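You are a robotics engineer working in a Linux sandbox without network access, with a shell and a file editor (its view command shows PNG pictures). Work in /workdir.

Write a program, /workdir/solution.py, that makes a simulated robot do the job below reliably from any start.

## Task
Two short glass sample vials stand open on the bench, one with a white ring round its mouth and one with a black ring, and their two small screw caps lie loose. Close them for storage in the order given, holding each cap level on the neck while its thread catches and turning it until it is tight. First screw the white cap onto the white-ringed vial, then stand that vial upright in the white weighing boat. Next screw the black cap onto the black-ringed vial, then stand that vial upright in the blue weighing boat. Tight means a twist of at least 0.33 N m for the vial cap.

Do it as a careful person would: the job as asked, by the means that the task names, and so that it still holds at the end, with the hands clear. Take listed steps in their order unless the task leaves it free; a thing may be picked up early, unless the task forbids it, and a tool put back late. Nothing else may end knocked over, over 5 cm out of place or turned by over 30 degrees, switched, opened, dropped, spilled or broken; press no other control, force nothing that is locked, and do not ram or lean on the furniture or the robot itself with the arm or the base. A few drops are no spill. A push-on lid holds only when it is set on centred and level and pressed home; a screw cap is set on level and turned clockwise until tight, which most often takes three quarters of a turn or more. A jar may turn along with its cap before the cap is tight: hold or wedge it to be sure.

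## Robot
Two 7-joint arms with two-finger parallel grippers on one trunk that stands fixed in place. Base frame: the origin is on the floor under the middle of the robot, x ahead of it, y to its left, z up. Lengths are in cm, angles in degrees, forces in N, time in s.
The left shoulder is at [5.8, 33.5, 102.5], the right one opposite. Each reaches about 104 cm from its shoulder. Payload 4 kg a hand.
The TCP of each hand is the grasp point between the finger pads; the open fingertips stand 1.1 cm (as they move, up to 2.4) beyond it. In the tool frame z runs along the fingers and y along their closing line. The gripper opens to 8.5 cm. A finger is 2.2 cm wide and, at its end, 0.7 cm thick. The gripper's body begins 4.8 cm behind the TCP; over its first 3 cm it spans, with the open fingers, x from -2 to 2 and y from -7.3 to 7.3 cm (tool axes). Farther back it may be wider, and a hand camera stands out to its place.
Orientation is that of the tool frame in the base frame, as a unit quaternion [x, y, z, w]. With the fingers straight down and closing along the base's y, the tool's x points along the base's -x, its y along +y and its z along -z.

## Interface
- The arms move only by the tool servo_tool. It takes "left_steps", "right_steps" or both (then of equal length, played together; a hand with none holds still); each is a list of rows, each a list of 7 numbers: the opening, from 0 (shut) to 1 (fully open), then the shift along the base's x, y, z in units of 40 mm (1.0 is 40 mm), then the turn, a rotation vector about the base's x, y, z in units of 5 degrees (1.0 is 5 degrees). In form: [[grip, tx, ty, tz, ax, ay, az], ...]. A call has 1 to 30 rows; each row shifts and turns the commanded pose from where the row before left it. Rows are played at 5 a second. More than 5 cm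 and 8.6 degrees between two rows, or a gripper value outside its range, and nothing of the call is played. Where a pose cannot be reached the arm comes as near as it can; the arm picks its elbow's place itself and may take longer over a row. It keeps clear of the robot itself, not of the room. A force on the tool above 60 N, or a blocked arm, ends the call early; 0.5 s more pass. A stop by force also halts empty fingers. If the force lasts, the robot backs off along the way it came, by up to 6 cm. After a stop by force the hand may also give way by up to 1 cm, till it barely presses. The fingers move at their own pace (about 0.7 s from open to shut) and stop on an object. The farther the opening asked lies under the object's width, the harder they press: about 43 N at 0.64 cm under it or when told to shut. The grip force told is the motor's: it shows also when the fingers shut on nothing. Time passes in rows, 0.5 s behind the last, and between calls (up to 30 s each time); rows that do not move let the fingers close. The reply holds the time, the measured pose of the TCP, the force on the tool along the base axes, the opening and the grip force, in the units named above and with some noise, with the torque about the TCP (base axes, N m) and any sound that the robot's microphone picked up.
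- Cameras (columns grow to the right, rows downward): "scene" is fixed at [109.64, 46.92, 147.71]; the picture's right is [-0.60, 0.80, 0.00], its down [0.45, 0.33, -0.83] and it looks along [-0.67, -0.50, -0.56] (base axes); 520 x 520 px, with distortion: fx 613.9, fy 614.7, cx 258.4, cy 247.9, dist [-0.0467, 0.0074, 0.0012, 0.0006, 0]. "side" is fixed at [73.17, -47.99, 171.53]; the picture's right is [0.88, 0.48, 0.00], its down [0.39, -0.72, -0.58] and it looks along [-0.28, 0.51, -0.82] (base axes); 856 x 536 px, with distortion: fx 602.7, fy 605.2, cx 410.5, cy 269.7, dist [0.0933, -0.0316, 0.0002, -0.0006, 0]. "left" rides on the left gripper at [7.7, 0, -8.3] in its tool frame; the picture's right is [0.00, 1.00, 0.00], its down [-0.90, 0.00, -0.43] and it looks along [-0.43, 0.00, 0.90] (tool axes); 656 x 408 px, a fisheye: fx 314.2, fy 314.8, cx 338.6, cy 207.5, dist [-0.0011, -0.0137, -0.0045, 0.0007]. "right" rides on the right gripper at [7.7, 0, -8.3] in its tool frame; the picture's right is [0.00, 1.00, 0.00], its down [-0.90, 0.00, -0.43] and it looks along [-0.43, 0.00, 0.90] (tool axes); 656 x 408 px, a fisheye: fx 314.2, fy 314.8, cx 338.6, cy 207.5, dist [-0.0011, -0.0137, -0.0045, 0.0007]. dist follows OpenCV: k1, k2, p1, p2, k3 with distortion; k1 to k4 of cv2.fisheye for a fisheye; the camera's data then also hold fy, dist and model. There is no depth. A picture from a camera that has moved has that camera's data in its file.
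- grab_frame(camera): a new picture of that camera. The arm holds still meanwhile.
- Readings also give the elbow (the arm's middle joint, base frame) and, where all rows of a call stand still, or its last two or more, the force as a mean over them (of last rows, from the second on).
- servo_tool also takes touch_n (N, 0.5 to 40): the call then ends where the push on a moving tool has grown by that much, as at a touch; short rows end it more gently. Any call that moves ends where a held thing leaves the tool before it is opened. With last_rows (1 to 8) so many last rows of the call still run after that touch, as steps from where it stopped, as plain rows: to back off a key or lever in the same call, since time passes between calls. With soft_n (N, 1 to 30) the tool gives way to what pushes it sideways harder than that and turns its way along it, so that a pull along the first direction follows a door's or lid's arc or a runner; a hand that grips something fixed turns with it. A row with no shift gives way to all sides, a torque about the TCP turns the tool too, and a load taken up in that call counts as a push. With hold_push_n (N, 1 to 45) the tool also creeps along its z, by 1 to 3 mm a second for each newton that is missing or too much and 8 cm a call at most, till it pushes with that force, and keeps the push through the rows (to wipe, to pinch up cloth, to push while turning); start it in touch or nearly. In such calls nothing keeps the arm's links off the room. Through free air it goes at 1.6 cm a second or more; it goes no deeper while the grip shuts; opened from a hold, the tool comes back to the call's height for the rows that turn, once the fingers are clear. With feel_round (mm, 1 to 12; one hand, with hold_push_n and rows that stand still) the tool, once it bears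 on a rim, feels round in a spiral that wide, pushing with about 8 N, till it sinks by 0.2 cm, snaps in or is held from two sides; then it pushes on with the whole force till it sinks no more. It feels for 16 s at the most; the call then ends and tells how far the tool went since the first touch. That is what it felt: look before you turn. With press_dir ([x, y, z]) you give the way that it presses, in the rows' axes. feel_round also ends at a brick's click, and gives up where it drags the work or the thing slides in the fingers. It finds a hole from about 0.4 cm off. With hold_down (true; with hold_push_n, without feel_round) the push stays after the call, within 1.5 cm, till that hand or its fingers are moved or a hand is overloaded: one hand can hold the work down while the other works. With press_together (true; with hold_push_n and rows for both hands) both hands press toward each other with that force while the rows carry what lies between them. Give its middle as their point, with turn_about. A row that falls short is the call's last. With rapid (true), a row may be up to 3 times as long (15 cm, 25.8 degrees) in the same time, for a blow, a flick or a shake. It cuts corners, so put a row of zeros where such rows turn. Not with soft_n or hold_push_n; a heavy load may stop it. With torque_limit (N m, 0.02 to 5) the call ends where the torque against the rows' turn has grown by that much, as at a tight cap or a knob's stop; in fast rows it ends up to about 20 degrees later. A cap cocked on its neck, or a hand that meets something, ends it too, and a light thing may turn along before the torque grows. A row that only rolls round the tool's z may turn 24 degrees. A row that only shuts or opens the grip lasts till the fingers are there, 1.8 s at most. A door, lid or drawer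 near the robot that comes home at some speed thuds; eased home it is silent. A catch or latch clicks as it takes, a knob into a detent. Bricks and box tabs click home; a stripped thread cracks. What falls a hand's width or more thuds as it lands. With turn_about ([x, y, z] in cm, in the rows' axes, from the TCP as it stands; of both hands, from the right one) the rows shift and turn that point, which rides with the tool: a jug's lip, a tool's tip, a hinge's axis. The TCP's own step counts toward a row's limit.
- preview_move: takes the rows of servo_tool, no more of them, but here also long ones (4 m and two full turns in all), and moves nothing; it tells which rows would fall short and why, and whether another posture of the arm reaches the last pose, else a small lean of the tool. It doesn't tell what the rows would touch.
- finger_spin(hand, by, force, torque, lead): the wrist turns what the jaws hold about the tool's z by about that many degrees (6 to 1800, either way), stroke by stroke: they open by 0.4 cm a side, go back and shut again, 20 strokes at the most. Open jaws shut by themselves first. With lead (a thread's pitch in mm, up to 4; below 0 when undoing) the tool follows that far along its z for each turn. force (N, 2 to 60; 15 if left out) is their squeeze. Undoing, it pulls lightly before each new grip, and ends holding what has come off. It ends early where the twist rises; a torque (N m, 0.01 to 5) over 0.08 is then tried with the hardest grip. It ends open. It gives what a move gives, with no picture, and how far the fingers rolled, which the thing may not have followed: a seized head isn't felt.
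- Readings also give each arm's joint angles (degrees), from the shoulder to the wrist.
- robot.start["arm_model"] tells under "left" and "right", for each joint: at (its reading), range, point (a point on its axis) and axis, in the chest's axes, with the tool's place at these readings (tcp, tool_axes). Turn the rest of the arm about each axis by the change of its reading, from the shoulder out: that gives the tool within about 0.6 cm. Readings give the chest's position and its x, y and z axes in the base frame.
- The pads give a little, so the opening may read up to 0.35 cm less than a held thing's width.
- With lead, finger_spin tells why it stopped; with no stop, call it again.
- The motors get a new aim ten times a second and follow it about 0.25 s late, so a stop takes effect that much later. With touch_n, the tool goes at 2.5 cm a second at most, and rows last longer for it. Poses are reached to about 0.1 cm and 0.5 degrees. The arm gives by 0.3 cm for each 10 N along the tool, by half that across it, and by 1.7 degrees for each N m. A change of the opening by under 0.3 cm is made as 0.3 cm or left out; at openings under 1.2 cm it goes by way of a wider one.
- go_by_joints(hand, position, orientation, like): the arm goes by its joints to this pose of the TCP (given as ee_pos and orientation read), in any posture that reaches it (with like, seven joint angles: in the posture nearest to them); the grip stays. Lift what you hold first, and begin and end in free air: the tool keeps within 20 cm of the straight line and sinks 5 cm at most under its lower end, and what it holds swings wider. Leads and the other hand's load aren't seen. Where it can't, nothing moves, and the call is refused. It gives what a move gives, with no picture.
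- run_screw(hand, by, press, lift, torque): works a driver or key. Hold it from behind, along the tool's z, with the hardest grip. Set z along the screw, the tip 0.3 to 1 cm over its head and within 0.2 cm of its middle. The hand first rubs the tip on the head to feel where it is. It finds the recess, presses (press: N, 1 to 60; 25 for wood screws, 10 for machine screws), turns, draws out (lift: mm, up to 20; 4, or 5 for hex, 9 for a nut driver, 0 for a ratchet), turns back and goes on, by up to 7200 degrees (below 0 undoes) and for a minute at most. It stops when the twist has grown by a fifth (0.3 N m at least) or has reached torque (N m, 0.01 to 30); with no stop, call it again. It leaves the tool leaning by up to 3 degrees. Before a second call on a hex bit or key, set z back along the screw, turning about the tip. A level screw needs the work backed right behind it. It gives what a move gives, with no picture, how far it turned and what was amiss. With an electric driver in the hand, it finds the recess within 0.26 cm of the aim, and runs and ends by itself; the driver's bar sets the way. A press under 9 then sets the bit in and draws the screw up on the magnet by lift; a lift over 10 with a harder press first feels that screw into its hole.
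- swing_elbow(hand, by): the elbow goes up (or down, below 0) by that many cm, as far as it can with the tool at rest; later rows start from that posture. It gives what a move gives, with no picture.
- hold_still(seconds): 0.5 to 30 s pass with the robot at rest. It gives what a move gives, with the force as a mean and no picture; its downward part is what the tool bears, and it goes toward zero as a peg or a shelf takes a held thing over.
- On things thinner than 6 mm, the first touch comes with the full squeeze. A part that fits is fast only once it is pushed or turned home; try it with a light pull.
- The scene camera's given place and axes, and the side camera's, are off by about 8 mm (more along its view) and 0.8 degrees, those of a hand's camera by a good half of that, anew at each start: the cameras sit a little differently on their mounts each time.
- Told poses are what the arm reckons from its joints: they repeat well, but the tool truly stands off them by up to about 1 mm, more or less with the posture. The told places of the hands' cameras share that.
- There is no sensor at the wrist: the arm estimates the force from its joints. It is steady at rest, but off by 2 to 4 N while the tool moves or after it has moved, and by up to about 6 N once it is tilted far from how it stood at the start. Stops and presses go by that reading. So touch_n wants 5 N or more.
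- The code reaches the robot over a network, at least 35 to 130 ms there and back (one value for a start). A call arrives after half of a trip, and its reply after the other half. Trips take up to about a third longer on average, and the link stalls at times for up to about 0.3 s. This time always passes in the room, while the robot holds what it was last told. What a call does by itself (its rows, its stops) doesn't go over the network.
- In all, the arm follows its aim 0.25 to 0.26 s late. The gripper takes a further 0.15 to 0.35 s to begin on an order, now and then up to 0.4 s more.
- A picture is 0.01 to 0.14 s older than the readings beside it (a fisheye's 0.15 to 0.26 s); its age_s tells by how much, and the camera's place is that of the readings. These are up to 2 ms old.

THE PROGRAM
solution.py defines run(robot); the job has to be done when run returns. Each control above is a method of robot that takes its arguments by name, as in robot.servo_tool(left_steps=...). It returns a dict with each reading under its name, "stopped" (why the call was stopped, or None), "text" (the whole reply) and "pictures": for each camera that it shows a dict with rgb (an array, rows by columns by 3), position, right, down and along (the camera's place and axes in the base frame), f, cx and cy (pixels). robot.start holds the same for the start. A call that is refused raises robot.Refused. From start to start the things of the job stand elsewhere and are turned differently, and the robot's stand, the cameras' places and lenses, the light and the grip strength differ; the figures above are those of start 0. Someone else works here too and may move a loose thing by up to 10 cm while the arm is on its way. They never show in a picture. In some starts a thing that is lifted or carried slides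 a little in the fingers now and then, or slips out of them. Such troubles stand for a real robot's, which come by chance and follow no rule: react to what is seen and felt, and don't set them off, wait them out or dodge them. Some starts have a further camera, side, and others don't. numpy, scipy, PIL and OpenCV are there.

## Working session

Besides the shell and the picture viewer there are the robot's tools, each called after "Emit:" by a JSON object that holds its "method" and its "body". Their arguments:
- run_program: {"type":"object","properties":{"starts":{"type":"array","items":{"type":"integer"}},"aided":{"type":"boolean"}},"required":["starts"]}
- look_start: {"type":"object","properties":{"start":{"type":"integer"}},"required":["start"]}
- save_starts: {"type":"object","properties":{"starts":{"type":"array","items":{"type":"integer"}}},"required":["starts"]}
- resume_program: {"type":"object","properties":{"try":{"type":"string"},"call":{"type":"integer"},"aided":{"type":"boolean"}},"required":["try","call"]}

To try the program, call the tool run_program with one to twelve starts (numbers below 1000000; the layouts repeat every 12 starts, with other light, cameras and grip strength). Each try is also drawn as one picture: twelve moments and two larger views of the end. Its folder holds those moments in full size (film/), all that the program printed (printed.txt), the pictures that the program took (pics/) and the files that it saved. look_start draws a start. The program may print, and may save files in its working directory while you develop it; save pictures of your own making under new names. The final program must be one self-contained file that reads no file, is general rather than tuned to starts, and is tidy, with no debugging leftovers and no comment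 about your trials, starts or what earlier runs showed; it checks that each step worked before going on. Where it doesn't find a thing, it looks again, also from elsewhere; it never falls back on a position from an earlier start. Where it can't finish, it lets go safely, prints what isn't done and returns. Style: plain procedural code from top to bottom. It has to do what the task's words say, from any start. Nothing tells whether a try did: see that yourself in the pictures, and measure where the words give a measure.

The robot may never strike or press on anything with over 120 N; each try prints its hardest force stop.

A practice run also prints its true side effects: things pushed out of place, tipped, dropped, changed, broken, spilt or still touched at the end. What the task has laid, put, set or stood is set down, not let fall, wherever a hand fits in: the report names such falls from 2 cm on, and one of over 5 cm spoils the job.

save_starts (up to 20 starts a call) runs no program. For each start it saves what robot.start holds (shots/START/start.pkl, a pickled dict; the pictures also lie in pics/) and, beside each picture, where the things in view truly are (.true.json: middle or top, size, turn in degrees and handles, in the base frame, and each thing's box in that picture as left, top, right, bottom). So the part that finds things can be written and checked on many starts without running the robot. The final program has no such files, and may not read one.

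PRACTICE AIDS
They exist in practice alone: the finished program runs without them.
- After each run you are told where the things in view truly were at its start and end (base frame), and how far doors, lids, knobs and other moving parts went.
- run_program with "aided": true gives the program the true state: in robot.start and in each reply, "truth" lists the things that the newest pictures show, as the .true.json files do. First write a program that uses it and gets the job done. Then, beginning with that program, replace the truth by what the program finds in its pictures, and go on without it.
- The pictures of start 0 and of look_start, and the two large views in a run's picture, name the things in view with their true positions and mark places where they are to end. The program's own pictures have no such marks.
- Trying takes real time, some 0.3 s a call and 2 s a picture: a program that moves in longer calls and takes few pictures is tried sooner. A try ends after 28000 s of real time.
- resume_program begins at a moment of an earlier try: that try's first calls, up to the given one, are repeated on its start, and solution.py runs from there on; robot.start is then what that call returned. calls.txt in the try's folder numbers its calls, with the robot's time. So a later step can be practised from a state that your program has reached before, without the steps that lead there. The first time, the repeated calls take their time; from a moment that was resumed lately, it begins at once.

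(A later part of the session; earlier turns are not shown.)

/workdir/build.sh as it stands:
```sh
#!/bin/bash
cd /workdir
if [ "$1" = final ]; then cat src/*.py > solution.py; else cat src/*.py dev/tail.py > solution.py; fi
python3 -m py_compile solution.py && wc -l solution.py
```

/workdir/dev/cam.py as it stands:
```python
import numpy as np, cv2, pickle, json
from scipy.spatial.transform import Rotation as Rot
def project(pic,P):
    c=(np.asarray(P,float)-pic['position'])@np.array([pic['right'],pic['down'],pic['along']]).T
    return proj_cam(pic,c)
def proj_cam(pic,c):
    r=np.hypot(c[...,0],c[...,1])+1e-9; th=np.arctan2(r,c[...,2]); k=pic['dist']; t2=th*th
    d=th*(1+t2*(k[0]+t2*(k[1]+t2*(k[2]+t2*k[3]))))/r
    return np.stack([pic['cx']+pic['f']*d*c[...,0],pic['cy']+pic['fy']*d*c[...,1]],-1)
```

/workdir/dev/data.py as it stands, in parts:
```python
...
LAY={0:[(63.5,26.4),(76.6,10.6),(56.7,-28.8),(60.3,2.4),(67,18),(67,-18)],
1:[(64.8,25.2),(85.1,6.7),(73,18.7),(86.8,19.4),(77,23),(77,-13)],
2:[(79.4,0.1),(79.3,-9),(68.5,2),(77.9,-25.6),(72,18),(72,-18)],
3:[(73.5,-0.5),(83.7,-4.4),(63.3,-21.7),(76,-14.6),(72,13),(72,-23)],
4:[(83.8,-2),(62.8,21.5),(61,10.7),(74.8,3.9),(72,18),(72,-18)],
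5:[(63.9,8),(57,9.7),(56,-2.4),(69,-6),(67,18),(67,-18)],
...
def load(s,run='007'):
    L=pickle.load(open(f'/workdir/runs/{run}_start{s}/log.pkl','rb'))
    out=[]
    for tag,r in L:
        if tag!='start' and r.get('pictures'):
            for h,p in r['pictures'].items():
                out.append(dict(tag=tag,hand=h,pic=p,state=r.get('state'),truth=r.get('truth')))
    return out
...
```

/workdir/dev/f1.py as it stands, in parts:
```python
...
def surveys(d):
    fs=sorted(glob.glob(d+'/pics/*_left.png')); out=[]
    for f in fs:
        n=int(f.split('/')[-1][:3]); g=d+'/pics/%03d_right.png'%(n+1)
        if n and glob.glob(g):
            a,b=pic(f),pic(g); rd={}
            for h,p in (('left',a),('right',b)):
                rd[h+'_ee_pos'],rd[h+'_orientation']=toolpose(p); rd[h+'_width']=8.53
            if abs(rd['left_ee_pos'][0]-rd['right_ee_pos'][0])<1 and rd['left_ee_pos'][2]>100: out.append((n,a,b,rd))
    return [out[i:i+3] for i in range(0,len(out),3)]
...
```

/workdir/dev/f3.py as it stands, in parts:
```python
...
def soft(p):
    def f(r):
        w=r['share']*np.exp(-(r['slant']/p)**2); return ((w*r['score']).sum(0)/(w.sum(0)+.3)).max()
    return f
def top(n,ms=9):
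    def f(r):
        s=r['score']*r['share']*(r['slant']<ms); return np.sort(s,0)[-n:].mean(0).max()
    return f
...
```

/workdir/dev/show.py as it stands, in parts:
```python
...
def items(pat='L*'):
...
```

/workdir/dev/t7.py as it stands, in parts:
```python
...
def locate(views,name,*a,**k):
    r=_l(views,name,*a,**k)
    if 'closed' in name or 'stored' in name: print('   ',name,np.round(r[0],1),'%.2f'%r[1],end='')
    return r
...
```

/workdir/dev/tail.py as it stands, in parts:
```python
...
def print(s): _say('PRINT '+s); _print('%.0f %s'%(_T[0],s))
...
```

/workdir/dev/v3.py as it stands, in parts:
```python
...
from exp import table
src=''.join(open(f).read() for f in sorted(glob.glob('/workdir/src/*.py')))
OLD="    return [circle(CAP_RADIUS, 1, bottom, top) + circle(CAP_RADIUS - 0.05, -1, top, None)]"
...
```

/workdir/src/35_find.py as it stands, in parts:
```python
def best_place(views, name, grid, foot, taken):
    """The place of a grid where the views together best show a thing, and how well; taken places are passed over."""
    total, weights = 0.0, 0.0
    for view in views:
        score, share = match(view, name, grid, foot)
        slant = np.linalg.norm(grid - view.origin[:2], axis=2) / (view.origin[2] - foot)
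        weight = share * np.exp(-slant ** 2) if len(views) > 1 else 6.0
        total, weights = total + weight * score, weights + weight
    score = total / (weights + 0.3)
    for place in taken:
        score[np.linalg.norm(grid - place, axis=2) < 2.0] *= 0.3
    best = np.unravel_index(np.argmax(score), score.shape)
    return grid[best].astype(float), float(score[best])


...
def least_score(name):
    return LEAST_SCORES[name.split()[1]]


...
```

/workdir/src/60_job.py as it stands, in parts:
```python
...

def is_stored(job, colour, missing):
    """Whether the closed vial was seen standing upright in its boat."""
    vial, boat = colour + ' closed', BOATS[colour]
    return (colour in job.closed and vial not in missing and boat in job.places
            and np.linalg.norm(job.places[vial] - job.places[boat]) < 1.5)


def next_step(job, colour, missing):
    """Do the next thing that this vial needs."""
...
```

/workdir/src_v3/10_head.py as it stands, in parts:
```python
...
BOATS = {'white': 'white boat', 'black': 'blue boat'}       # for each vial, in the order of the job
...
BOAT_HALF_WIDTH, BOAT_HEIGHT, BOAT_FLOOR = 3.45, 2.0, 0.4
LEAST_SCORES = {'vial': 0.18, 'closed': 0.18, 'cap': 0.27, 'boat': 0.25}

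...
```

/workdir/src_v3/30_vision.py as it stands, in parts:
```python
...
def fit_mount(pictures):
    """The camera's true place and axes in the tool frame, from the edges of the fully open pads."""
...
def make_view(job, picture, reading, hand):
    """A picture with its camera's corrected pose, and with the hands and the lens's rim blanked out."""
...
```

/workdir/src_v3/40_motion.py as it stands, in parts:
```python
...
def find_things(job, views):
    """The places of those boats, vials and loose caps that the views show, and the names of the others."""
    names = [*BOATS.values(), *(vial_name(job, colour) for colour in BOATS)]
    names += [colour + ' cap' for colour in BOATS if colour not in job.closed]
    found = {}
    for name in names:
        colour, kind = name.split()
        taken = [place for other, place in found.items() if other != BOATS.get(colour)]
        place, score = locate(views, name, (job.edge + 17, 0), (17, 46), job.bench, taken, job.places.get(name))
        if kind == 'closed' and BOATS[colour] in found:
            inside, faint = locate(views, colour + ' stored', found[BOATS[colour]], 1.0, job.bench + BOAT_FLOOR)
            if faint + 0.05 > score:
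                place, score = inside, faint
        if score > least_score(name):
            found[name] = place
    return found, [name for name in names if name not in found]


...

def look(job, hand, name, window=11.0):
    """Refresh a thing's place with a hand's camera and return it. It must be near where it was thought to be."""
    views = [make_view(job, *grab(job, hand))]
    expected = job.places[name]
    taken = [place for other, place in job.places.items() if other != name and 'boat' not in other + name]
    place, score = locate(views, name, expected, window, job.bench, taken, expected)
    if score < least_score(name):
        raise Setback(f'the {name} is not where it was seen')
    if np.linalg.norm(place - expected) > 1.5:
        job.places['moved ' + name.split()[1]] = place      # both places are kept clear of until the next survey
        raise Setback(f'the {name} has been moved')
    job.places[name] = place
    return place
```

View /workdir/m.png

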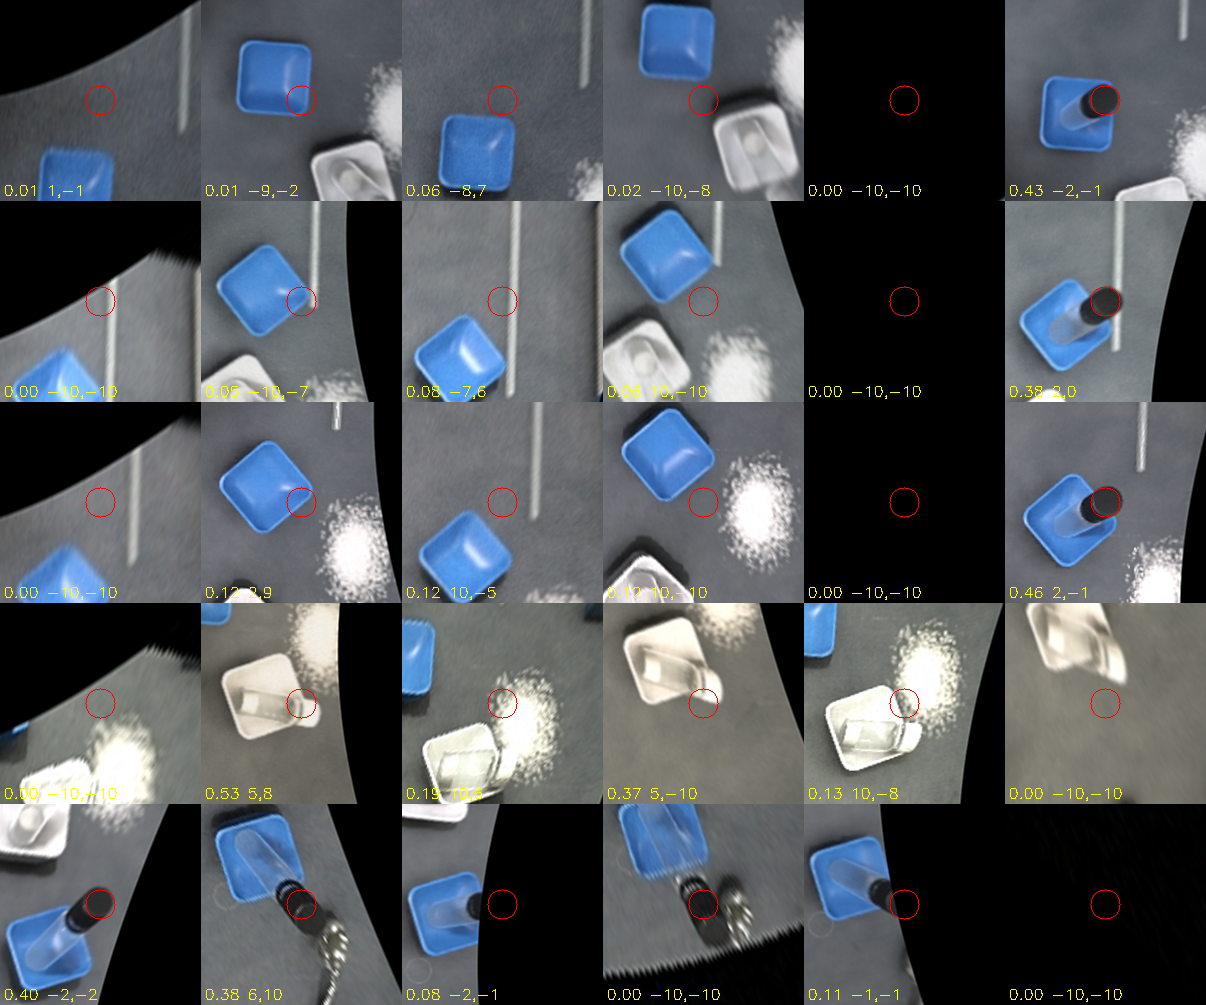

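```bash
cd /workdir && python - <<'E'
s=open('dev/f1.py').read()
s=s.replace("if abs(rd['left_ee_pos'][0]-rd['right_ee_pos'][0])<1 and rd['left_ee_pos'][2]>100: out.append((n,a,b,rd))","if abs(rd['left_ee_pos'][0]-rd['right_ee_pos'][0])<1 and rd['left_ee_pos'][2]>100 and abs(rd['left_ee_pos'][1]-rd['right_ee_pos'][1]-48)<1.5 and abs(rd['left_ee_pos'][2]-rd['right_ee_pos'][2])<1: out.append((n,a,b,rd))")
open('dev/f1.py','w').write(s)
E
rm set/F*.pkl; (python dev/f2.py 018 020 021 019 > /tmp/a.txt 2>&1 &) ; python dev/f2.py 017 012 011 010 | wc -l; sleep 45; cat /tmp/a.txt | wc -l
cat > dev/f6.py <<'E'
exec(open('/workdir/dev/f3.py').read().split("for colour in")[0])
def mix(a):
    def f(r):
        w=r['share']*np.exp(-r['slant']**2); m=(w*r['score']).sum(0)/(w.sum(0)+.3)
        return ((1-a)*m+a*np.sort(r['score']*r['share'],0)[-2:].mean(0)).max()
    return f
def mix1(a):
    def f(r):
        w=r['share']*np.exp(-r['slant']**2); m=(w*r['score']).sum(0)/(w.sum(0)+.3)
        return ((1-a)*m+a*(r['score']*r['share']).max(0)).max()
    return f
def selfw(c,p,k):
    def f(r):
        w=r['share']*np.exp(-(r['slant']/p)**2)*(c+np.maximum(r['score'],0)); return ((w*r['score']).sum(0)/(w.sum(0)+k)).max()
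    return f
def sl(p,k):
    def f(r):
        w=r['share']*r['slant']*np.exp(-(r['slant']/p)**2); return ((w*r['score']).sum(0)/(w.sum(0)+k)).max()
    return f
for colour in('white','black'):
    R=[r for r in D if r['colour']==colour and r['sb']>0.25]
    tip=[r for r in R if '010_start27' in r['id'] and top(1)(r)>.36 and colour=='white']
    R=[r for r in R if not any(r is t for t in tip)]
    th=.36 if colour=='white' else .25
    P=[r for r in R if top(1)(r)>th]; N=[r for r in R if top(1)(r)<=th]
    print(colour,len(P),len(N))
    for nm,f in dict(cur=cur,soft2=soft(2),soft9=soft(9),top1=top(1),top2=top(2),mix3=mix(.33),mix5=mix(.5),m1_3=mix1(.33),m1_5=mix1(.5),sw=selfw(.1,2,.1),sw2=selfw(.2,9,.1),sl=sl(2,.3),sl3=sl(3,.3)).items():
        neg=sorted((f(r),r['id']) for r in N); pos=sorted((f(r),r['id']) for r in P)
        print('%-6s'%nm,'neg',' '.join('%.2f'%x[0] for x in neg[-3:]),'| tip',' '.join('%.2f'%f(r) for r in tip[:3]),'| pos',' '.join('%.2f'%x[0] for x in pos[:6]),'med %.2f'%pos[len(pos)//2][0],pos[0][1],pos[1][1],neg[-1][1])
E
python dev/f6.py
```

```text
48
48
white 355 350
cur    neg 0.12 0.13 0.13 | tip 0.14 0.11 0.12 | pos 0.18 0.19 0.19 0.20 0.21 0.21 med 0.39 018_start73/422 021_start714285/325 012_start55/168
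soft2  neg 0.11 0.11 0.11 | tip 0.12 0.10 0.10 | pos 0.18 0.21 0.22 0.23 0.23 0.23 med 0.41 021_start714285/325 018_start73/422 012_start55/168
soft9  neg 0.10 0.11 0.11 | tip 0.12 0.09 0.09 | pos 0.17 0.22 0.23 0.23 0.23 0.23 med 0.41 021_start714285/325 018_start73/422 010_start34/9
top1   neg 0.32 0.32 0.34 | tip 0.53 0.52 0.54 | pos 0.48 0.49 0.51 0.51 0.52 0.52 med 0.65 021_start90135/274 021_start250001/335 010_start31/9
top2   neg 0.25 0.27 0.27 | tip 0.31 0.29 0.30 | pos 0.30 0.32 0.32 0.33 0.33 0.33 med 0.59 011_start40/337 011_start40/254 018_start80/9
mix3   neg 0.17 0.17 0.17 | tip 0.19 0.17 0.18 | pos 0.22 0.24 0.25 0.25 0.25 0.27 med 0.44 018_start73/422 021_start714285/325 018_start80/9
mix5   neg 0.19 0.19 0.20 | tip 0.22 0.20 0.21 | pos 0.24 0.26 0.27 0.27 0.28 0.29 med 0.47 018_start73/422 021_start714285/325 018_start80/9
m1_3   neg 0.18 0.18 0.18 | tip 0.26 0.24 0.25 | pos 0.27 0.28 0.29 0.31 0.32 0.32 med 0.46 018_start73/422 021_start714285/325 018_start80/9
m1_5   neg 0.21 0.21 0.21 | tip 0.33 0.31 0.33 | pos 0.34 0.35 0.36 0.37 0.37 0.38 med 0.50 021_start714285/325 021_start714285/358 010_start35/39
sw     neg 0.17 0.17 0.18 | tip 0.31 0.29 0.31 | pos 0.30 0.34 0.34 0.35 0.35 0.36 med 0.47 021_start714285/325 017_start61/275 010_start28/9
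sw2    neg 0.14 0.15 0.15 | tip 0.25 0.23 0.25 | pos 0.27 0.34 0.34 0.34 0.35 0.35 med 0.48 021_start714285/325 017_start61/275 018_start80/9
sl     neg 0.09 0.10 0.10 | tip 0.10 0.08 0.08 | pos 0.16 0.22 0.22 0.22 0.22 0.22 med 0.40 021_start714285/325 018_start73/422 019_start86/252
sl3    neg 0.09 0.09 0.10 | tip 0.10 0.08 0.07 | pos 0.16 0.22 0.22 0.22 0.23 0.23 med 0.41 021_start714285/325 018_start73/468 019_start86/252
black 81 631
cur    neg 0.06 0.06 0.06 | tip  | pos 0.06 0.08 0.09 0.16 0.17 0.20 med 0.34 010_start26/422 021_start90135/400 012_start48/173
soft2  neg 0.05 0.06 0.06 | tip  | pos 0.05 0.06 0.08 0.17 0.17 0.19 med 0.34 010_start26/422 021_start90135/400 018_start78/60
soft9  neg 0.05 0.06 0.06 | tip  | pos 0.04 0.05 0.08 0.16 0.16 0.19 med 0.34 010_start26/422 021_start90135/400 018_start78/60
top1   neg 0.16 0.16 0.17 | tip  | pos 0.38 0.38 0.39 0.40 0.43 0.44 med 0.50 010_start26/422 011_start37/436 018_start78/381
top2   neg 0.11 0.12 0.12 | tip  | pos 0.19 0.22 0.23 0.23 0.23 0.24 med 0.46 010_start26/422 021_start90135/400 011_start43/236
mix3   neg 0.06 0.06 0.06 | tip  | pos 0.10 0.12 0.15 0.18 0.19 0.26 med 0.38 010_start26/422 021_start90135/400 012_start48/173
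mix5   neg 0.07 0.07 0.08 | tip  | pos 0.12 0.15 0.17 0.18 0.20 0.25 med 0.40 010_start26/422 021_start90135/400 017_start55/9
m1_3   neg 0.07 0.08 0.09 | tip  | pos 0.16 0.19 0.20 0.21 0.24 0.28 med 0.39 010_start26/422 021_start90135/400 012_start48/173
m1_5   neg 0.09 0.09 0.10 | tip  | pos 0.22 0.25 0.25 0.28 0.28 0.30 med 0.41 010_start26/422 010_start25/436 012_start48/173
sw     neg 0.07 0.08 0.09 | tip  | pos 0.19 0.23 0.24 0.25 0.26 0.29 med 0.39 010_start26/422 021_start90135/400 012_start48/173
sw2    neg 0.07 0.07 0.08 | tip  | pos 0.14 0.17 0.20 0.22 0.25 0.29 med 0.38 010_start26/422 021_start90135/400 012_start48/173
sl     neg 0.05 0.05 0.06 | tip  | pos 0.02 0.03 0.05 0.06 0.15 0.15 med 0.32 021_start90135/400 010_start26/422 012_start48/294
sl3    neg 0.05 0.05 0.07 | tip  | pos 0.02 0.03 0.04 0.06 0.15 0.15 med 0.32 021_start90135/400 010_start26/422 012_start48/294
```

```bash
cd /workdir && ls runs/021_start90135/pics/*.png | xargs -n1 basename | tail -30 | tr '\n' ' '; echo; grep -c grab_frame runs/021_start90135/calls.txt; ls runs/021_start90135/pics/*.png | wc -l; python - <<'E'
import sys; sys.path.insert(0,'dev')
from f1 import *
for q in surveys('/workdir/runs/021_start90135'): print([(e[0],e[3]['left_ee_pos'].round().tolist()) for e in q])
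E
```

```text
261_right.png 274_left.png 275_right.png 277_left.png 279_right.png 281_left.png 282_right.png 287_right.png 289_right.png 295_right.png 299_right.png 302_left.png 304_left.png 310_right.png 397_left.png 398_right.png 400_left.png 401_right.png 403_left.png 404_right.png 410_right.png 412_right.png 417_right.png 419_right.png 430_left.png 431_right.png 433_left.png 434_right.png 436_left.png 437_right.png 
78
82
[(9, [62.0, 40.0, 107.0]), (12, [62.0, 24.0, 107.0]), (16, [62.0, 8.0, 107.0])]
[(44, [62.0, 40.0, 105.0]), (47, [62.0, 24.0, 105.0]), (50, [62.0, 8.0, 105.0])]
[(81, [62.0, 40.0, 105.0]), (85, [62.0, 24.0, 105.0]), (88, [62.0, 8.0, 105.0])]
[(207, [62.0, 40.0, 105.0]), (210, [62.0, 24.0, 105.0]), (213, [62.0, 8.0, 105.0])]
[(241, [62.0, 40.0, 105.0]), (244, [62.0, 24.0, 105.0]), (247, [62.0, 8.0, 105.0])]
[(274, [62.0, 40.0, 105.0]), (281, [62.0, 8.0, 105.0]), (397, [62.0, 40.0, 105.0])]
[(400, [62.0, 24.0, 105.0]), (403, [62.0, 8.0, 105.0]), (430, [62.0, 40.0, 105.0])]
[(433, [62.0, 24.0, 105.0]), (436, [62.0, 8.0, 105.0])]
```

```bash
cd /workdir && rm -rf src_v4 && cp -r src src_v4 && python - <<'E'
import re
def sub(f,a,b):
    s=open(f).read(); assert s.count(a)==1,(f,a,s.count(a)); open(f,'w').write(s.replace(a,b))
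import glob
def anyf(a,b):
    fs=[f for f in glob.glob('src/*.py') if a in open(f).read()]; assert len(fs)==1,(a,fs); sub(fs[0],a,b)
anyf("""        weight = share * np.exp(-slant ** 2) if len(views) > 1 else 6.0
""","""        weight = share * np.exp(-slant ** 2) if len(views) > 1 else 6.0
        if 'stored' in name:        # a cap over a boat of its own colour stands out in only some of the views
            weight = share * (0.6 + 3 * np.maximum(score, 0))
""")
anyf("""            if faint + 0.05 > score:
""","""            faint += 0.08 * is_stored(job, colour)      # less proof is needed where it was set down
            if faint > max(score, least_score(colour + ' stored')):
""")
anyf("'closed': 0.18, 'cap'","'closed': 0.18, 'stored': 0.26, 'cap'")
anyf('''def is_stored(job, colour, missing):
    """Whether the closed vial was seen standing upright in its boat."""
    vial, boat = colour + ' closed', BOATS[colour]
    return (colour in job.closed and vial not in missing and boat in job.places
            and np.linalg.norm(job.places[vial] - job.places[boat]) < 1.5)


''','')
anyf('''def look(job, hand, name, window=11.0):''','''def is_stored(job, colour, missing=()):
    """Whether the closed vial was last known to stand upright in its boat, and has not gone missing."""
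    vial, boat = colour + ' closed', BOATS[colour]
    return (colour in job.closed and vial not in missing and boat in job.places
            and np.linalg.norm(job.places[vial] - job.places[boat]) < 1.5)


def look(job, hand, name, window=11.0):''')
s=open('dev/f1.py').read()
s=s.replace("g=d+'/pics/%03d_right.png'%(n+1)\n","g=d+'/pics/%03d_right.png'%(n+1)\n        if not glob.glob(g): g=d+'/pics/%03d_right.png'%(n+2)\n")
open('dev/f1.py','w').write(s)
E
cat > dev/f7.py <<'E'
import sys,pickle,os; sys.path.insert(0,'/workdir/dev')
runs=sys.argv[1:]; sys.argv=sys.argv[:1]
from f1 import *
from data import LAY
R=[]
for d in sorted(sum([glob.glob(f'/workdir/runs/{r}_start*') for r in runs],[])):
    s=int(d.split('start')[1]); S=[x for x in surveys(d) if len(x)==3]; lay=LAY[s%12]
    job=SimpleNamespace(bench=86.,mount={})
    job.mount={'left':fit_mount([e[1] for q in S[:3] for e in q]),'right':fit_mount([e[2] for q in S[:3] for e in q])}
    last={'white':np.array(lay[1],float),'black':np.array(lay[3],float)}
    for k,q in enumerate(S):
        V=[make_view(job,e[j],e[3],h) for e in q for j,h in((1,'left'),(2,'right'))]
        for colour in BOATS:
            b,sb=locate(V,BOATS[colour],last[colour],1.5,86.)
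            if sb<0.3: b,sb=locate(V,BOATS[colour],last[colour],12,86.)
            last[colour]=b
        for colour in BOATS:
            b=last[colour]; other=last['black' if colour=='white' else 'white']
            st=[locate(V,colour+' stored',b,1.0,86.4+dz)[1] for dz in(0,-.2,.2)]
            g=(None,0)
            if st[0]>0.19: g=locate(V,colour+' closed',(lay[4][0]-13.7+17,0),(17,46),86.,[b,other])
            R.append((colour,d.split('/')[-1]+'/%d'%q[0][0],st,g))
pickle.dump(R,open('/workdir/set/G%s.pkl'%runs[0],'wb'))
E
(python dev/f7.py 021 018 > /tmp/a.txt 2>&1 &) ; time python dev/f7.py 020 017; sleep 30; cat /tmp/a.txt; ls set/G*
```

```text
set/G020.pkl
set/G021.pkl
real	2m39.848s
user	2m32.759s
sys	0m4.914s
```

```bash
cd /workdir && cat > dev/f8.py <<'E'
import pickle,glob,numpy as np
R=sum([pickle.load(open(f,'rb')) for f in glob.glob('/workdir/set/G*.pkl')],[])
for c in('white','black'):
    X=[r for r in R if r[0]==c]; P=[r for r in X if r[2][0]>.19]; N=[r for r in X if r[2][0]<=.19]
    print(c,len(P),len(N))
    for k in range(3):
        print(' dz',k,'neg',[(round(r[2][k],2),r[1]) for r in sorted(N,key=lambda r:-r[2][k])[:3]],'pos',[(round(r[2][k],2),r[1]) for r in sorted(P,key=lambda r:r[2][k])[:4]])
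    print(' false global',[(round(r[3][1],2),round(r[2][0],2),r[3][0].round().tolist(),r[1]) for r in sorted(P,key=lambda r:-r[3][1])[:6]])
    print(' least lead',[(round(r[2][0]-r[3][1],2),r[1]) for r in sorted(P,key=lambda r:r[2][0]-r[3][1])[:6]])
E
python dev/f8.py
```

```text
white 195 155
 dz 0 neg [(0.14, '018_start80/9'), (0.14, '020_start105/44'), (0.14, '018_start73/9')] pos [(0.25, '021_start714285/325'), (0.31, '020_start100/241'), (0.32, '021_start714285/358'), (0.32, '021_start714285/311')]
 dz 1 neg [(0.13, '018_start80/143'), (0.13, '017_start70/143'), (0.13, '017_start66/44')] pos [(0.23, '021_start714285/325'), (0.29, '017_start61/275'), (0.29, '021_start714285/297'), (0.3, '021_start600008/177')]
 dz 2 neg [(0.14, '018_start77/44'), (0.13, '018_start80/9'), (0.12, '018_start73/9')] pos [(0.28, '021_start714285/325'), (0.3, '020_start100/241'), (0.3, '021_start123460/404'), (0.31, '021_start123460/279')]
 false global [(0.27, 0.36, [65.0, -6.0], '021_start714285/338'), (0.27, 0.34, [65.0, -5.0], '021_start714285/283'), (0.23, 0.53, [86.0, 44.0], '017_start66/448'), (0.23, 0.41, [54.0, -44.0], '017_start70/178'), (0.23, 0.4, [55.0, -44.0], '017_start70/304'), (0.22, 0.54, [58.0, -45.0], '020_start107/211')]
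 least lead [(0.07, '021_start714285/325'), (0.08, '021_start714285/283'), (0.09, '021_start714285/338'), (0.12, '021_start714285/311'), (0.13, '020_start100/241'), (0.17, '020_start100/275')]
black 49 301
 dz 0 neg [(0.07, '018_start78/60'), (0.06, '018_start79/413'), (0.06, '017_start55/9')] pos [(0.23, '018_start73/468'), (0.29, '021_start876550/339'), (0.29, '020_start100/431'), (0.3, '017_start70/337')]
 dz 1 neg [(0.07, '021_start714285/325'), (0.07, '018_start78/60'), (0.05, '017_start55/9')] pos [(0.21, '018_start73/468'), (0.29, '021_start876550/339'), (0.29, '017_start70/337'), (0.29, '020_start97/419')]
 dz 2 neg [(0.07, '018_start78/60'), (0.07, '017_start55/9'), (0.06, '020_start97/269')] pos [(0.23, '018_start73/468'), (0.24, '020_start100/431'), (0.26, '021_start333342/456'), (0.26, '021_start90135/430')]
 false global [(0.19, 0.3, [54.0, 21.0], '017_start70/337'), (0.15, 0.33, [54.0, 21.0], '021_start600008/337'), (0.15, 0.29, [53.0, 21.0], '021_start876550/339'), (0.14, 0.39, [54.0, 27.0], '021_start250001/368'), (0.14, 0.35, [59.0, 28.0], '017_start55/434'), (0.14, 0.36, [58.0, 28.0], '020_start102/421')]
 least lead [(0.11, '017_start70/337'), (0.15, '021_start876550/339'), (0.17, '018_start73/468'), (0.18, '020_start100/431'), (0.18, '021_start600008/337'), (0.2, '021_start333342/456')]
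```

```bash
cd /workdir && ./build.sh final && diff sol_020.bak solution.py; cp solution.py sol_022.bak; python -c "
for s in (714285,1209,2421,3633,4845,6049,7261,8473,9686,10899,12111,13327): print(s,s%12,end='; ')"
```

```text
855 solution.py
36c36
< LEAST_SCORES = {'vial': 0.18, 'closed': 0.18, 'cap': 0.27, 'boat': 0.25}
---
> LEAST_SCORES = {'vial': 0.18, 'closed': 0.18, 'stored': 0.26, 'cap': 0.27, 'boat': 0.25}
233a234,235
>         if 'stored' in name:        # a cap over a boat of its own colour stands out in only some of the views
>             weight = share * (0.6 + 3 * np.maximum(score, 0))
456c458,459
<             if faint + 0.05 > score:
---
>             faint += 0.08 * is_stored(job, colour)      # less proof is needed where it was set down
>             if faint > max(score, least_score(colour + ' stored')):
489a493,499
> def is_stored(job, colour, missing=()):
>     """Whether the closed vial was last known to stand upright in its boat, and has not gone missing."""
>     vial, boat = colour + ' closed', BOATS[colour]
>     return (colour in job.closed and vial not in missing and boat in job.places
>             and np.linalg.norm(job.places[vial] - job.places[boat]) < 1.5)
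> 
> 
808,814d817
< 
< 
< def is_stored(job, colour, missing):
<     """Whether the closed vial was seen standing upright in its boat."""
<     vial, boat = colour + ' closed', BOATS[colour]
<     return (colour in job.closed and vial not in missing and boat in job.places
<             and np.linalg.norm(job.places[vial] - job.places[boat]) < 1.5)
714285 9; 1209 9; 2421 9; 3633 9; 4845 9; 6049 1; 7261 1; 8473 1; 9686 2; 10899 3; 12111 3; 13327 7; 
```

Emit:
{"method": "run_program", "body": {"starts": [714285,1209,2421,3633,4845,6049,7261,8473,9686,10899,12111,13327]}}

```text
start 714285: the program ran to its end; ended at 724 s after 427 calls; force stops 0; side effects: none; picture: runs/022_start714285/film.png
truly, at the start (base frame, cm): vial middle [74.1, 2.1, 89.0], turned -60.0 degrees; weighing boat middle [84.6, 5.8, 87.0], turned 153.0 degrees; vial middle [79.3, -15.4, 89.0], turned -122.0 degrees; weighing boat middle [62.9, -5.1, 87.0], turned -179.0 degrees; vial cap middle [72.0, -13.0, 86.6], turned -90.0 degrees; vial cap middle [72.0, 23.0, 86.6], turned -90.0 degrees
truly, at the end (base frame, cm): vial middle [84.5, 5.7, 89.4], turned -68.0 degrees; weighing boat middle [84.6, 5.8, 87.0], turned 154.0 degrees; vial middle [63.3, -5.0, 89.4], turned -134.0 degrees; weighing boat middle [63.0, -5.1, 87.0], turned -179.0 degrees; vial cap middle [63.3, -5.0, 92.1], turned -22.0 degrees; vial cap middle [90.0, 55.0, 95.3], turned -90.0 degrees
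truly, parts that move: balance tare button slides from 0 (shut) to 2 (open) mm: -0 at the start, -0 to -0 on the way, -0 at the end; pellet press power button slides from 0 (shut) to 2 (open) mm: -0 at the start, -0 to -0 on the way, -0 at the end; pellet press release button slides from 0 (shut) to 2 (open) mm: -0 at the start, -0 to -0 on the way, -0 at the end; pellet press start button slides from 0 (shut) to 2 (open) mm: -0 at the start, -0 to -0 on the way, -0 at the end; mixer cup slides from 0 (shut) to 3 (open) mm: -0 at the start, -0 to -0 on the way, -0 at the end; pellet press guard door turns from 0 (shut) to 115 (open) degrees: 0 at the start, 0 to 0 on the way, 0 at the end; balance right door slides from 0 (shut) to 150 (open) mm: 0 at the start, 0 to 0 on the way, 0 at the end; pellet press ram slides from 0 (shut) to 10 (open) mm: -0 at the start, -0 to -0 on the way, -0 at the end
Both vials are closed tight and stand in their boats.

start 1209: the program ran to its end; ended at 687 s after 415 calls; force stops 0; side effects: none; picture: runs/022_start1209/film.png
truly, at the start (base frame, cm): vial middle [74.1, 2.1, 89.0], turned -60.0 degrees; weighing boat middle [84.6, 5.8, 87.0], turned 153.0 degrees; vial middle [79.3, -15.4, 89.0], turned -122.0 degrees; weighing boat middle [62.9, -5.1, 87.0], turned -179.0 degrees; vial cap middle [72.0, 23.0, 86.6], turned -90.0 degrees
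truly, at the end (base frame, cm): vial middle [84.6, 5.8, 89.4], turned -69.0 degrees; weighing boat middle [84.7, 5.7, 87.0], turned 153.0 degrees; vial middle [63.2, -4.9, 89.4], turned -109.0 degrees; weighing boat middle [62.9, -5.1, 87.0], turned -179.0 degrees; vial cap middle [63.2, -4.9, 92.1], turned -12.0 degrees; vial cap middle [90.0, 55.0, 95.3], turned -90.0 degrees
truly, parts that move: balance tare button slides from 0 (shut) to 2 (open) mm: -0 at the start, -0 to -0 on the way, -0 at the end; pellet press power button slides from 0 (shut) to 2 (open) mm: -0 at the start, -0 to -0 on the way, -0 at the end; pellet press release button slides from 0 (shut) to 2 (open) mm: -0 at the start, -0 to -0 on the way, -0 at the end; pellet press start button slides from 0 (shut) to 2 (open) mm: -0 at the start, -0 to -0 on the way, -0 at the end; mixer cup slides from 0 (shut) to 3 (open) mm: -0 at the start, -0 to -0 on the way, -0 at the end; pellet press guard door turns from 0 (shut) to 115 (open) degrees: 0 at the start, 0 to 0 on the way, 0 at the end; balance right door slides from 0 (shut) to 150 (open) mm: 0 at the start, 0 to 0 on the way, 0 at the end; pellet press ram slides from 0 (shut) to 10 (open) mm: -0 at the start, -0 to -0 on the way, -0 at the end
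Both vials are closed tight and stand in their boats.

start 2421: the program ran to its end; ended at 719 s after 421 calls; force stops 0; side effects: none; picture: runs/022_start2421/film.png
truly, at the start (base frame, cm): vial middle [74.1, 2.1, 89.0], turned -60.0 degrees; weighing boat middle [84.6, 5.8, 87.0], turned 154.0 degrees; vial middle [79.3, -15.4, 89.0], turned -122.0 degrees; weighing boat middle [62.9, -5.1, 87.0], turned -179.0 degrees; vial cap middle [72.0, 23.0, 86.6], turned -90.0 degrees; vial cap middle [72.0, -13.0, 86.6], turned -90.0 degrees
truly, at the end (base frame, cm): vial middle [84.5, 5.9, 89.4], turned -67.0 degrees; weighing boat middle [84.6, 5.8, 87.0], turned 154.0 degrees; vial middle [63.1, -5.0, 89.4], turned -129.0 degrees; weighing boat middle [62.9, -5.1, 87.0], turned -179.0 degrees; vial cap middle [63.1, -5.0, 92.1], turned -31.0 degrees; vial cap middle [90.0, 55.0, 95.3], turned -90.0 degrees
truly, parts that move: balance tare button slides from 0 (shut) to 2 (open) mm: -0 at the start, -0 to -0 on the way, -0 at the end; pellet press power button slides from 0 (shut) to 2 (open) mm: -0 at the start, -0 to -0 on the way, -0 at the end; pellet press release button slides from 0 (shut) to 2 (open) mm: -0 at the start, -0 to -0 on the way, -0 at the end; pellet press start button slides from 0 (shut) to 2 (open) mm: -0 at the start, -0 to -0 on the way, -0 at the end; mixer cup slides from 0 (shut) to 3 (open) mm: -0 at the start, -0 to -0 on the way, -0 at the end; pellet press guard door turns from 0 (shut) to 115 (open) degrees: 0 at the start, 0 to 0 on the way, 0 at the end; balance right door slides from 0 (shut) to 150 (open) mm: 0 at the start, 0 to 0 on the way, 0 at the end; pellet press ram slides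 from 0 (shut) to 10 (open) mm: -0 at the start, -0 to -0 on the way, -0 at the end
Both vials are closed tight and stand in their boats.

start 3633: the program ran to its end; ended at 717 s after 420 calls; force stops 0; side effects: none; picture: runs/022_start3633/film.png
truly, at the start (base frame, cm): vial middle [74.1, 2.1, 89.0], turned -60.0 degrees; weighing boat middle [84.6, 5.8, 87.0], turned 153.0 degrees; vial middle [79.3, -15.4, 89.0], turned -122.0 degrees; weighing boat middle [62.9, -5.1, 87.0], turned -179.0 degrees
truly, at the end (base frame, cm): vial middle [84.6, 5.8, 89.4], turned -68.0 degrees; weighing boat middle [84.6, 5.8, 87.0], turned 153.0 degrees; vial middle [63.0, -4.9, 89.4], turned -124.0 degrees; weighing boat middle [62.9, -5.1, 87.0], turned -179.0 degrees; vial cap middle [63.0, -4.9, 92.1], turned -27.0 degrees; vial cap middle [90.0, 55.0, 95.3], turned -90.0 degrees
truly, parts that move: balance tare button slides from 0 (shut) to 2 (open) mm: -0 at the start, -0 to -0 on the way, -0 at the end; pellet press power button slides from 0 (shut) to 2 (open) mm: -0 at the start, -0 to -0 on the way, -0 at the end; pellet press release button slides from 0 (shut) to 2 (open) mm: -0 at the start, -0 to -0 on the way, -0 at the end; pellet press start button slides from 0 (shut) to 2 (open) mm: -0 at the start, -0 to -0 on the way, -0 at the end; mixer cup slides from 0 (shut) to 3 (open) mm: -0 at the start, -0 to -0 on the way, -0 at the end; pellet press guard door turns from 0 (shut) to 115 (open) degrees: 0 at the start, 0 to 0 on the way, 0 at the end; balance right door slides from 0 (shut) to 150 (open) mm: 0 at the start, 0 to 0 on the way, 0 at the end; pellet press ram slides from 0 (shut) to 10 (open) mm: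 -0 at the start, -0 to -0 on the way, -0 at the end
Both vials are closed tight and stand in their boats.

start 4845: the program ran to its end; ended at 706 s after 416 calls; force stops 0; side effects: none; picture: runs/022_start4845/film.png
truly, at the start (base frame, cm): vial middle [74.1, 2.1, 89.0], turned -60.0 degrees; weighing boat middle [84.6, 5.8, 87.0], turned 153.0 degrees; vial middle [79.3, -15.4, 89.0], turned -122.0 degrees; weighing boat middle [62.9, -5.1, 87.0], turned -179.0 degrees; vial cap middle [72.0, -13.0, 86.6], turned -90.0 degrees
truly, at the end (base frame, cm): vial middle [84.6, 5.8, 89.4], turned -65.0 degrees; weighing boat middle [84.6, 5.8, 87.0], turned 153.0 degrees; vial middle [63.1, -5.0, 89.4], turned -113.0 degrees; weighing boat middle [62.9, -5.1, 87.0], turned -179.0 degrees; vial cap middle [63.1, -5.0, 92.1], turned -16.0 degrees; vial cap middle [90.0, 55.0, 95.3], turned -90.0 degrees
truly, parts that move: balance tare button slides from 0 (shut) to 2 (open) mm: -0 at the start, -0 to -0 on the way, -0 at the end; pellet press power button slides from 0 (shut) to 2 (open) mm: -0 at the start, -0 to -0 on the way, -0 at the end; pellet press release button slides from 0 (shut) to 2 (open) mm: -0 at the start, -0 to -0 on the way, -0 at the end; pellet press start button slides from 0 (shut) to 2 (open) mm: -0 at the start, -0 to -0 on the way, -0 at the end; mixer cup slides from 0 (shut) to 3 (open) mm: -0 at the start, -0 to -0 on the way, -0 at the end; pellet press guard door turns from 0 (shut) to 115 (open) degrees: 0 at the start, 0 to 0 on the way, 0 at the end; balance right door slides from 0 (shut) to 150 (open) mm: 0 at the start, 0 to 0 on the way, 0 at the end; pellet press ram slides from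 0 (shut) to 10 (open) mm: -0 at the start, -0 to -0 on the way, -0 at the end
Both vials are closed tight and stand in their boats.

start 6049: the program ran to its end; ended at 669 s after 392 calls; force stops 0; side effects: none; picture: runs/022_start6049/film.png
truly, at the start (base frame, cm): vial middle [64.8, 25.2, 89.0], turned -164.0 degrees; weighing boat middle [85.1, 6.7, 87.0], turned 97.0 degrees; vial middle [73.0, 18.7, 89.0], turned 123.0 degrees; weighing boat middle [86.8, 19.4, 87.0], turned 163.0 degrees; vial cap middle [77.0, -13.0, 86.6], turned -90.0 degrees
truly, at the end (base frame, cm): vial middle [85.0, 6.7, 89.4], turned 171.0 degrees; weighing boat middle [85.0, 6.7, 87.0], turned 97.0 degrees; vial middle [87.0, 19.3, 89.4], turned 113.0 degrees; weighing boat middle [86.8, 19.4, 87.0], turned 163.0 degrees
truly, parts that move: pellet press power button slides from 0 (shut) to 2 (open) mm: -0 at the start, -0 to -0 on the way, -0 at the end; mixer cup slides from 0 (shut) to 3 (open) mm: -0 at the start, -0 to -0 on the way, -0 at the end; balance tare button slides from 0 (shut) to 2 (open) mm: -0 at the start, -0 to -0 on the way, -0 at the end; pellet press release button slides from 0 (shut) to 2 (open) mm: -0 at the start, -0 to -0 on the way, -0 at the end; pellet press start button slides from 0 (shut) to 2 (open) mm: -0 at the start, -0 to -0 on the way, -0 at the end
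Both vials are closed tight and stand in their boats.

start 7261: the program ran to its end; ended at 640 s after 388 calls; force stops 0; side effects: none; picture: runs/022_start7261/film.png
truly, at the start (base frame, cm): vial middle [64.8, 25.2, 89.0], turned -164.0 degrees; weighing boat middle [85.1, 6.7, 87.0], turned 97.0 degrees; vial middle [73.0, 18.7, 89.0], turned 123.0 degrees; weighing boat middle [86.8, 19.4, 87.0], turned 163.0 degrees
truly, at the end (base frame, cm): vial middle [85.3, 6.8, 89.4], turned -176.0 degrees; weighing boat middle [85.1, 6.6, 87.0], turned 97.0 degrees; vial middle [87.0, 19.3, 89.4], turned 113.0 degrees; weighing boat middle [86.8, 19.4, 87.0], turned 163.0 degrees
truly, parts that move: pellet press power button slides from 0 (shut) to 2 (open) mm: -0 at the start, -0 to -0 on the way, -0 at the end; mixer cup slides from 0 (shut) to 3 (open) mm: -0 at the start, -0 to -0 on the way, -0 at the end; balance tare button slides from 0 (shut) to 2 (open) mm: -0 at the start, -0 to -0 on the way, -0 at the end; pellet press release button slides from 0 (shut) to 2 (open) mm: -0 at the start, -0 to -0 on the way, -0 at the end; balance right door slides from 0 (shut) to 150 (open) mm: 0 at the start, 0 to 0 on the way, 0 at the end; pellet press start button slides from 0 (shut) to 2 (open) mm: -0 at the start, -0 to -0 on the way, -0 at the end; balance sliding lid slides from 0 (shut) to 150 (open) mm: 0 at the start, 0 to 0 on the way, 0 at the end
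Both vials are closed tight and stand in their boats.

start 8473: the program ran to its end; ended at 706 s after 396 calls; force stops 0; side effects: none; picture: runs/022_start8473/film.png
truly, at the start (base frame, cm): vial middle [64.8, 25.2, 89.0], turned -164.0 degrees; weighing boat middle [85.1, 6.7, 87.0], turned 97.0 degrees; vial middle [73.0, 18.7, 89.0], turned 123.0 degrees; weighing boat middle [86.8, 19.4, 87.0], turned 163.0 degrees
truly, at the end (base frame, cm): vial middle [85.1, 6.7, 89.4], turned 167.0 degrees; weighing boat middle [85.0, 6.7, 87.0], turned 97.0 degrees; vial middle [87.0, 19.4, 89.4], turned 112.0 degrees; weighing boat middle [86.8, 19.4, 87.0], turned 163.0 degrees
truly, parts that move: pellet press power button slides from 0 (shut) to 2 (open) mm: -0 at the start, -0 to -0 on the way, -0 at the end; mixer cup slides from 0 (shut) to 3 (open) mm: -0 at the start, -0 to -0 on the way, -0 at the end; balance tare button slides from 0 (shut) to 2 (open) mm: -0 at the start, -0 to -0 on the way, -0 at the end; pellet press release button slides from 0 (shut) to 2 (open) mm: -0 at the start, -0 to -0 on the way, -0 at the end; balance left door slides from 0 (shut) to 150 (open) mm: 0 at the start, 0 to 0 on the way, 0 at the end
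Both vials are closed tight and stand in their boats.

start 9686: the program ran to its end; ended at 708 s after 417 calls; force stops 0; side effects: none; picture: runs/022_start9686/film.png
truly, at the start (base frame, cm): vial middle [79.4, 0.1, 89.0], turned 163.0 degrees; weighing boat middle [79.3, -9.0, 87.0], turned -33.0 degrees; vial middle [68.5, 2.0, 89.0], turned 127.0 degrees; weighing boat middle [77.9, -25.6, 87.0], turned 142.0 degrees; vial cap middle [72.0, 18.0, 86.6], turned -90.0 degrees
truly, at the end (base frame, cm): vial middle [79.4, -8.9, 89.4], turned 152.0 degrees; weighing boat middle [79.3, -9.0, 87.0], turned -34.0 degrees; vial middle [78.2, -25.6, 89.4], turned 84.0 degrees; weighing boat middle [77.9, -25.5, 87.0], turned 142.0 degrees; vial cap middle [78.2, -25.6, 92.1], turned -52.0 degrees; vial cap middle [90.0, 50.0, 95.3], turned -90.0 degrees
truly, parts that move: balance tare button slides from 0 (shut) to 2 (open) mm: -0 at the start, -0 to -0 on the way, -0 at the end; pellet press power button slides from 0 (shut) to 2 (open) mm: -0 at the start, -0 to -0 on the way, -0 at the end; pellet press release button slides from 0 (shut) to 2 (open) mm: -0 at the start, -0 to -0 on the way, -0 at the end; pellet press start button slides from 0 (shut) to 2 (open) mm: -0 at the start, -0 to -0 on the way, -0 at the end; pellet press guard door turns from 0 (shut) to 115 (open) degrees: 0 at the start, 0 to 0 on the way, 0 at the end; mixer cup slides from 0 (shut) to 3 (open) mm: -0 at the start, -0 to -0 on the way, -0 at the end; balance right door slides from 0 (shut) to 150 (open) mm: 0 at the start, 0 to 0 on the way, 0 at the end
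Both vials are closed tight and stand in their boats.

start 10899: the program ran to its end; ended at 603 s after 362 calls; force stops 0; side effects: none; picture: runs/022_start10899/film.png
truly, at the start (base frame, cm): vial middle [73.5, -0.5, 89.0], turned 101.0 degrees; weighing boat middle [83.7, -4.4, 87.0], turned 164.0 degrees; vial middle [63.3, -21.7, 89.0], turned -59.0 degrees; weighing boat middle [76.0, -14.6, 87.0], turned -176.0 degrees; vial cap middle [72.0, 13.0, 86.6], turned -90.0 degrees; vial cap middle [72.0, -23.0, 86.6], turned -90.0 degrees
truly, at the end (base frame, cm): vial middle [83.6, -4.5, 89.4], turned 92.0 degrees; weighing boat middle [83.6, -4.4, 87.0], turned 164.0 degrees; vial middle [76.0, -14.6, 89.4], turned -59.0 degrees; weighing boat middle [76.0, -14.6, 87.0], turned -176.0 degrees; vial cap middle [76.0, -14.6, 92.1], turned -23.0 degrees; vial cap middle [90.0, 45.0, 95.3], turned -90.0 degrees; tall vial middle [90.0, 45.0, 90.8], turned -90.0 degrees
truly, parts that move: pellet press power button slides from 0 (shut) to 2 (open) mm: -0 at the start, -0 to -0 on the way, -0 at the end; balance tare button slides from 0 (shut) to 2 (open) mm: -0 at the start, -0 to -0 on the way, -0 at the end; pellet press release button slides from 0 (shut) to 2 (open) mm: -0 at the start, -0 to -0 on the way, -0 at the end; mixer cup slides from 0 (shut) to 3 (open) mm: -0 at the start, -0 to -0 on the way, -0 at the end; pellet press start button slides from 0 (shut) to 2 (open) mm: -0 at the start, -0 to -0 on the way, -0 at the end; pellet press guard door turns from 0 (shut) to 115 (open) degrees: 0 at the start, 0 to 0 on the way, 0 at the end; balance right door slides from 0 (shut) to 150 (open) mm: 0 at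 the start, 0 to 0 on the way, 0 at the end
Both vials are closed tight and stand in their boats.

start 12111: the program ran to its end; ended at 684 s after 399 calls; force stops 0; side effects: none; picture: runs/022_start12111/film.png
truly, at the start (base frame, cm): vial middle [73.5, -0.5, 89.0], turned 101.0 degrees; weighing boat middle [83.7, -4.4, 87.0], turned 164.0 degrees; vial middle [63.3, -21.7, 89.0], turned -59.0 degrees; weighing boat middle [76.0, -14.6, 87.0], turned -176.0 degrees; vial cap middle [72.0, 13.0, 86.6], turned -90.0 degrees; vial cap middle [72.0, -23.0, 86.6], turned -90.0 degrees
truly, at the end (base frame, cm): vial middle [83.8, -4.5, 89.4], turned 90.0 degrees; weighing boat middle [83.7, -4.4, 87.0], turned 165.0 degrees; vial middle [76.2, -14.8, 89.4], turned -59.0 degrees; weighing boat middle [76.0, -14.6, 87.0], turned -175.0 degrees; vial cap middle [76.2, -14.8, 92.1], turned -24.0 degrees; vial cap middle [90.0, 45.0, 95.3], turned -90.0 degrees; tall vial middle [90.0, 45.0, 90.8], turned -90.0 degrees
truly, parts that move: pellet press power button slides from 0 (shut) to 2 (open) mm: -0 at the start, -0 to -0 on the way, -0 at the end; balance tare button slides from 0 (shut) to 2 (open) mm: -0 at the start, -0 to -0 on the way, -0 at the end; pellet press release button slides from 0 (shut) to 2 (open) mm: -0 at the start, -0 to -0 on the way, -0 at the end; mixer cup slides from 0 (shut) to 3 (open) mm: -0 at the start, -0 to -0 on the way, -0 at the end; pellet press start button slides from 0 (shut) to 2 (open) mm: -0 at the start, -0 to -0 on the way, -0 at the end; pellet press guard door turns from 0 (shut) to 115 (open) degrees: 0 at the start, 0 to 0 on the way, 0 at the end; balance right door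 slides from 0 (shut) to 150 (open) mm: 0 at the start, 0 to 0 on the way, 0 at the end
Both vials are closed tight and stand in their boats.

start 13327: the program ran to its end; ended at 636 s after 386 calls; force stops 0; side effects: none; picture: runs/022_start13327/film.png
truly, at the start (base frame, cm): vial middle [80.5, 17.1, 89.0], turned 14.0 degrees; weighing boat middle [77.7, -3.0, 87.0], turned -137.0 degrees; vial middle [65.1, -7.3, 89.0], turned 165.0 degrees; weighing boat middle [79.7, -17.2, 87.0], turned -130.0 degrees; vial cap middle [72.0, -23.0, 86.6], turned -90.0 degrees
truly, at the end (base frame, cm): vial middle [77.8, -3.1, 89.4], turned -5.0 degrees; weighing boat middle [77.7, -3.0, 87.0], turned -137.0 degrees; vial middle [76.1, -12.1, 89.4], turned 152.0 degrees; weighing boat middle [75.9, -12.2, 87.0], turned -134.0 degrees; vial cap middle [90.0, 45.0, 95.3], turned -90.0 degrees; vial cap middle [76.1, -12.1, 92.1], turned -27.0 degrees; tall vial middle [90.0, 45.0, 90.8], turned -90.0 degrees
truly, parts that move: pellet press power button slides from 0 (shut) to 2 (open) mm: -0 at the start, -0 to -0 on the way, -0 at the end; balance tare button slides from 0 (shut) to 2 (open) mm: -0 at the start, -0 to -0 on the way, -0 at the end; pellet press release button slides from 0 (shut) to 2 (open) mm: -0 at the start, -0 to -0 on the way, -0 at the end; mixer cup slides from 0 (shut) to 3 (open) mm: -0 at the start, -0 to -0 on the way, -0 at the end; pellet press start button slides from 0 (shut) to 2 (open) mm: -0 at the start, -0 to -0 on the way, -0 at the end; pellet press guard door turns from 0 (shut) to 115 (open) degrees: 0 at the start, 0 to 0 on the way, 0 at the end; balance right door slides from 0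 (shut) to 150 (open) mm: 0 at the start, 0 to 0 on the way, 0 at the end; balance sliding lid slides from 0 (shut) to 150 (open) mm: 0 at the start, 0 to 0 on the way, 0 at the end
Both vials are closed tight and stand in their boats.
```

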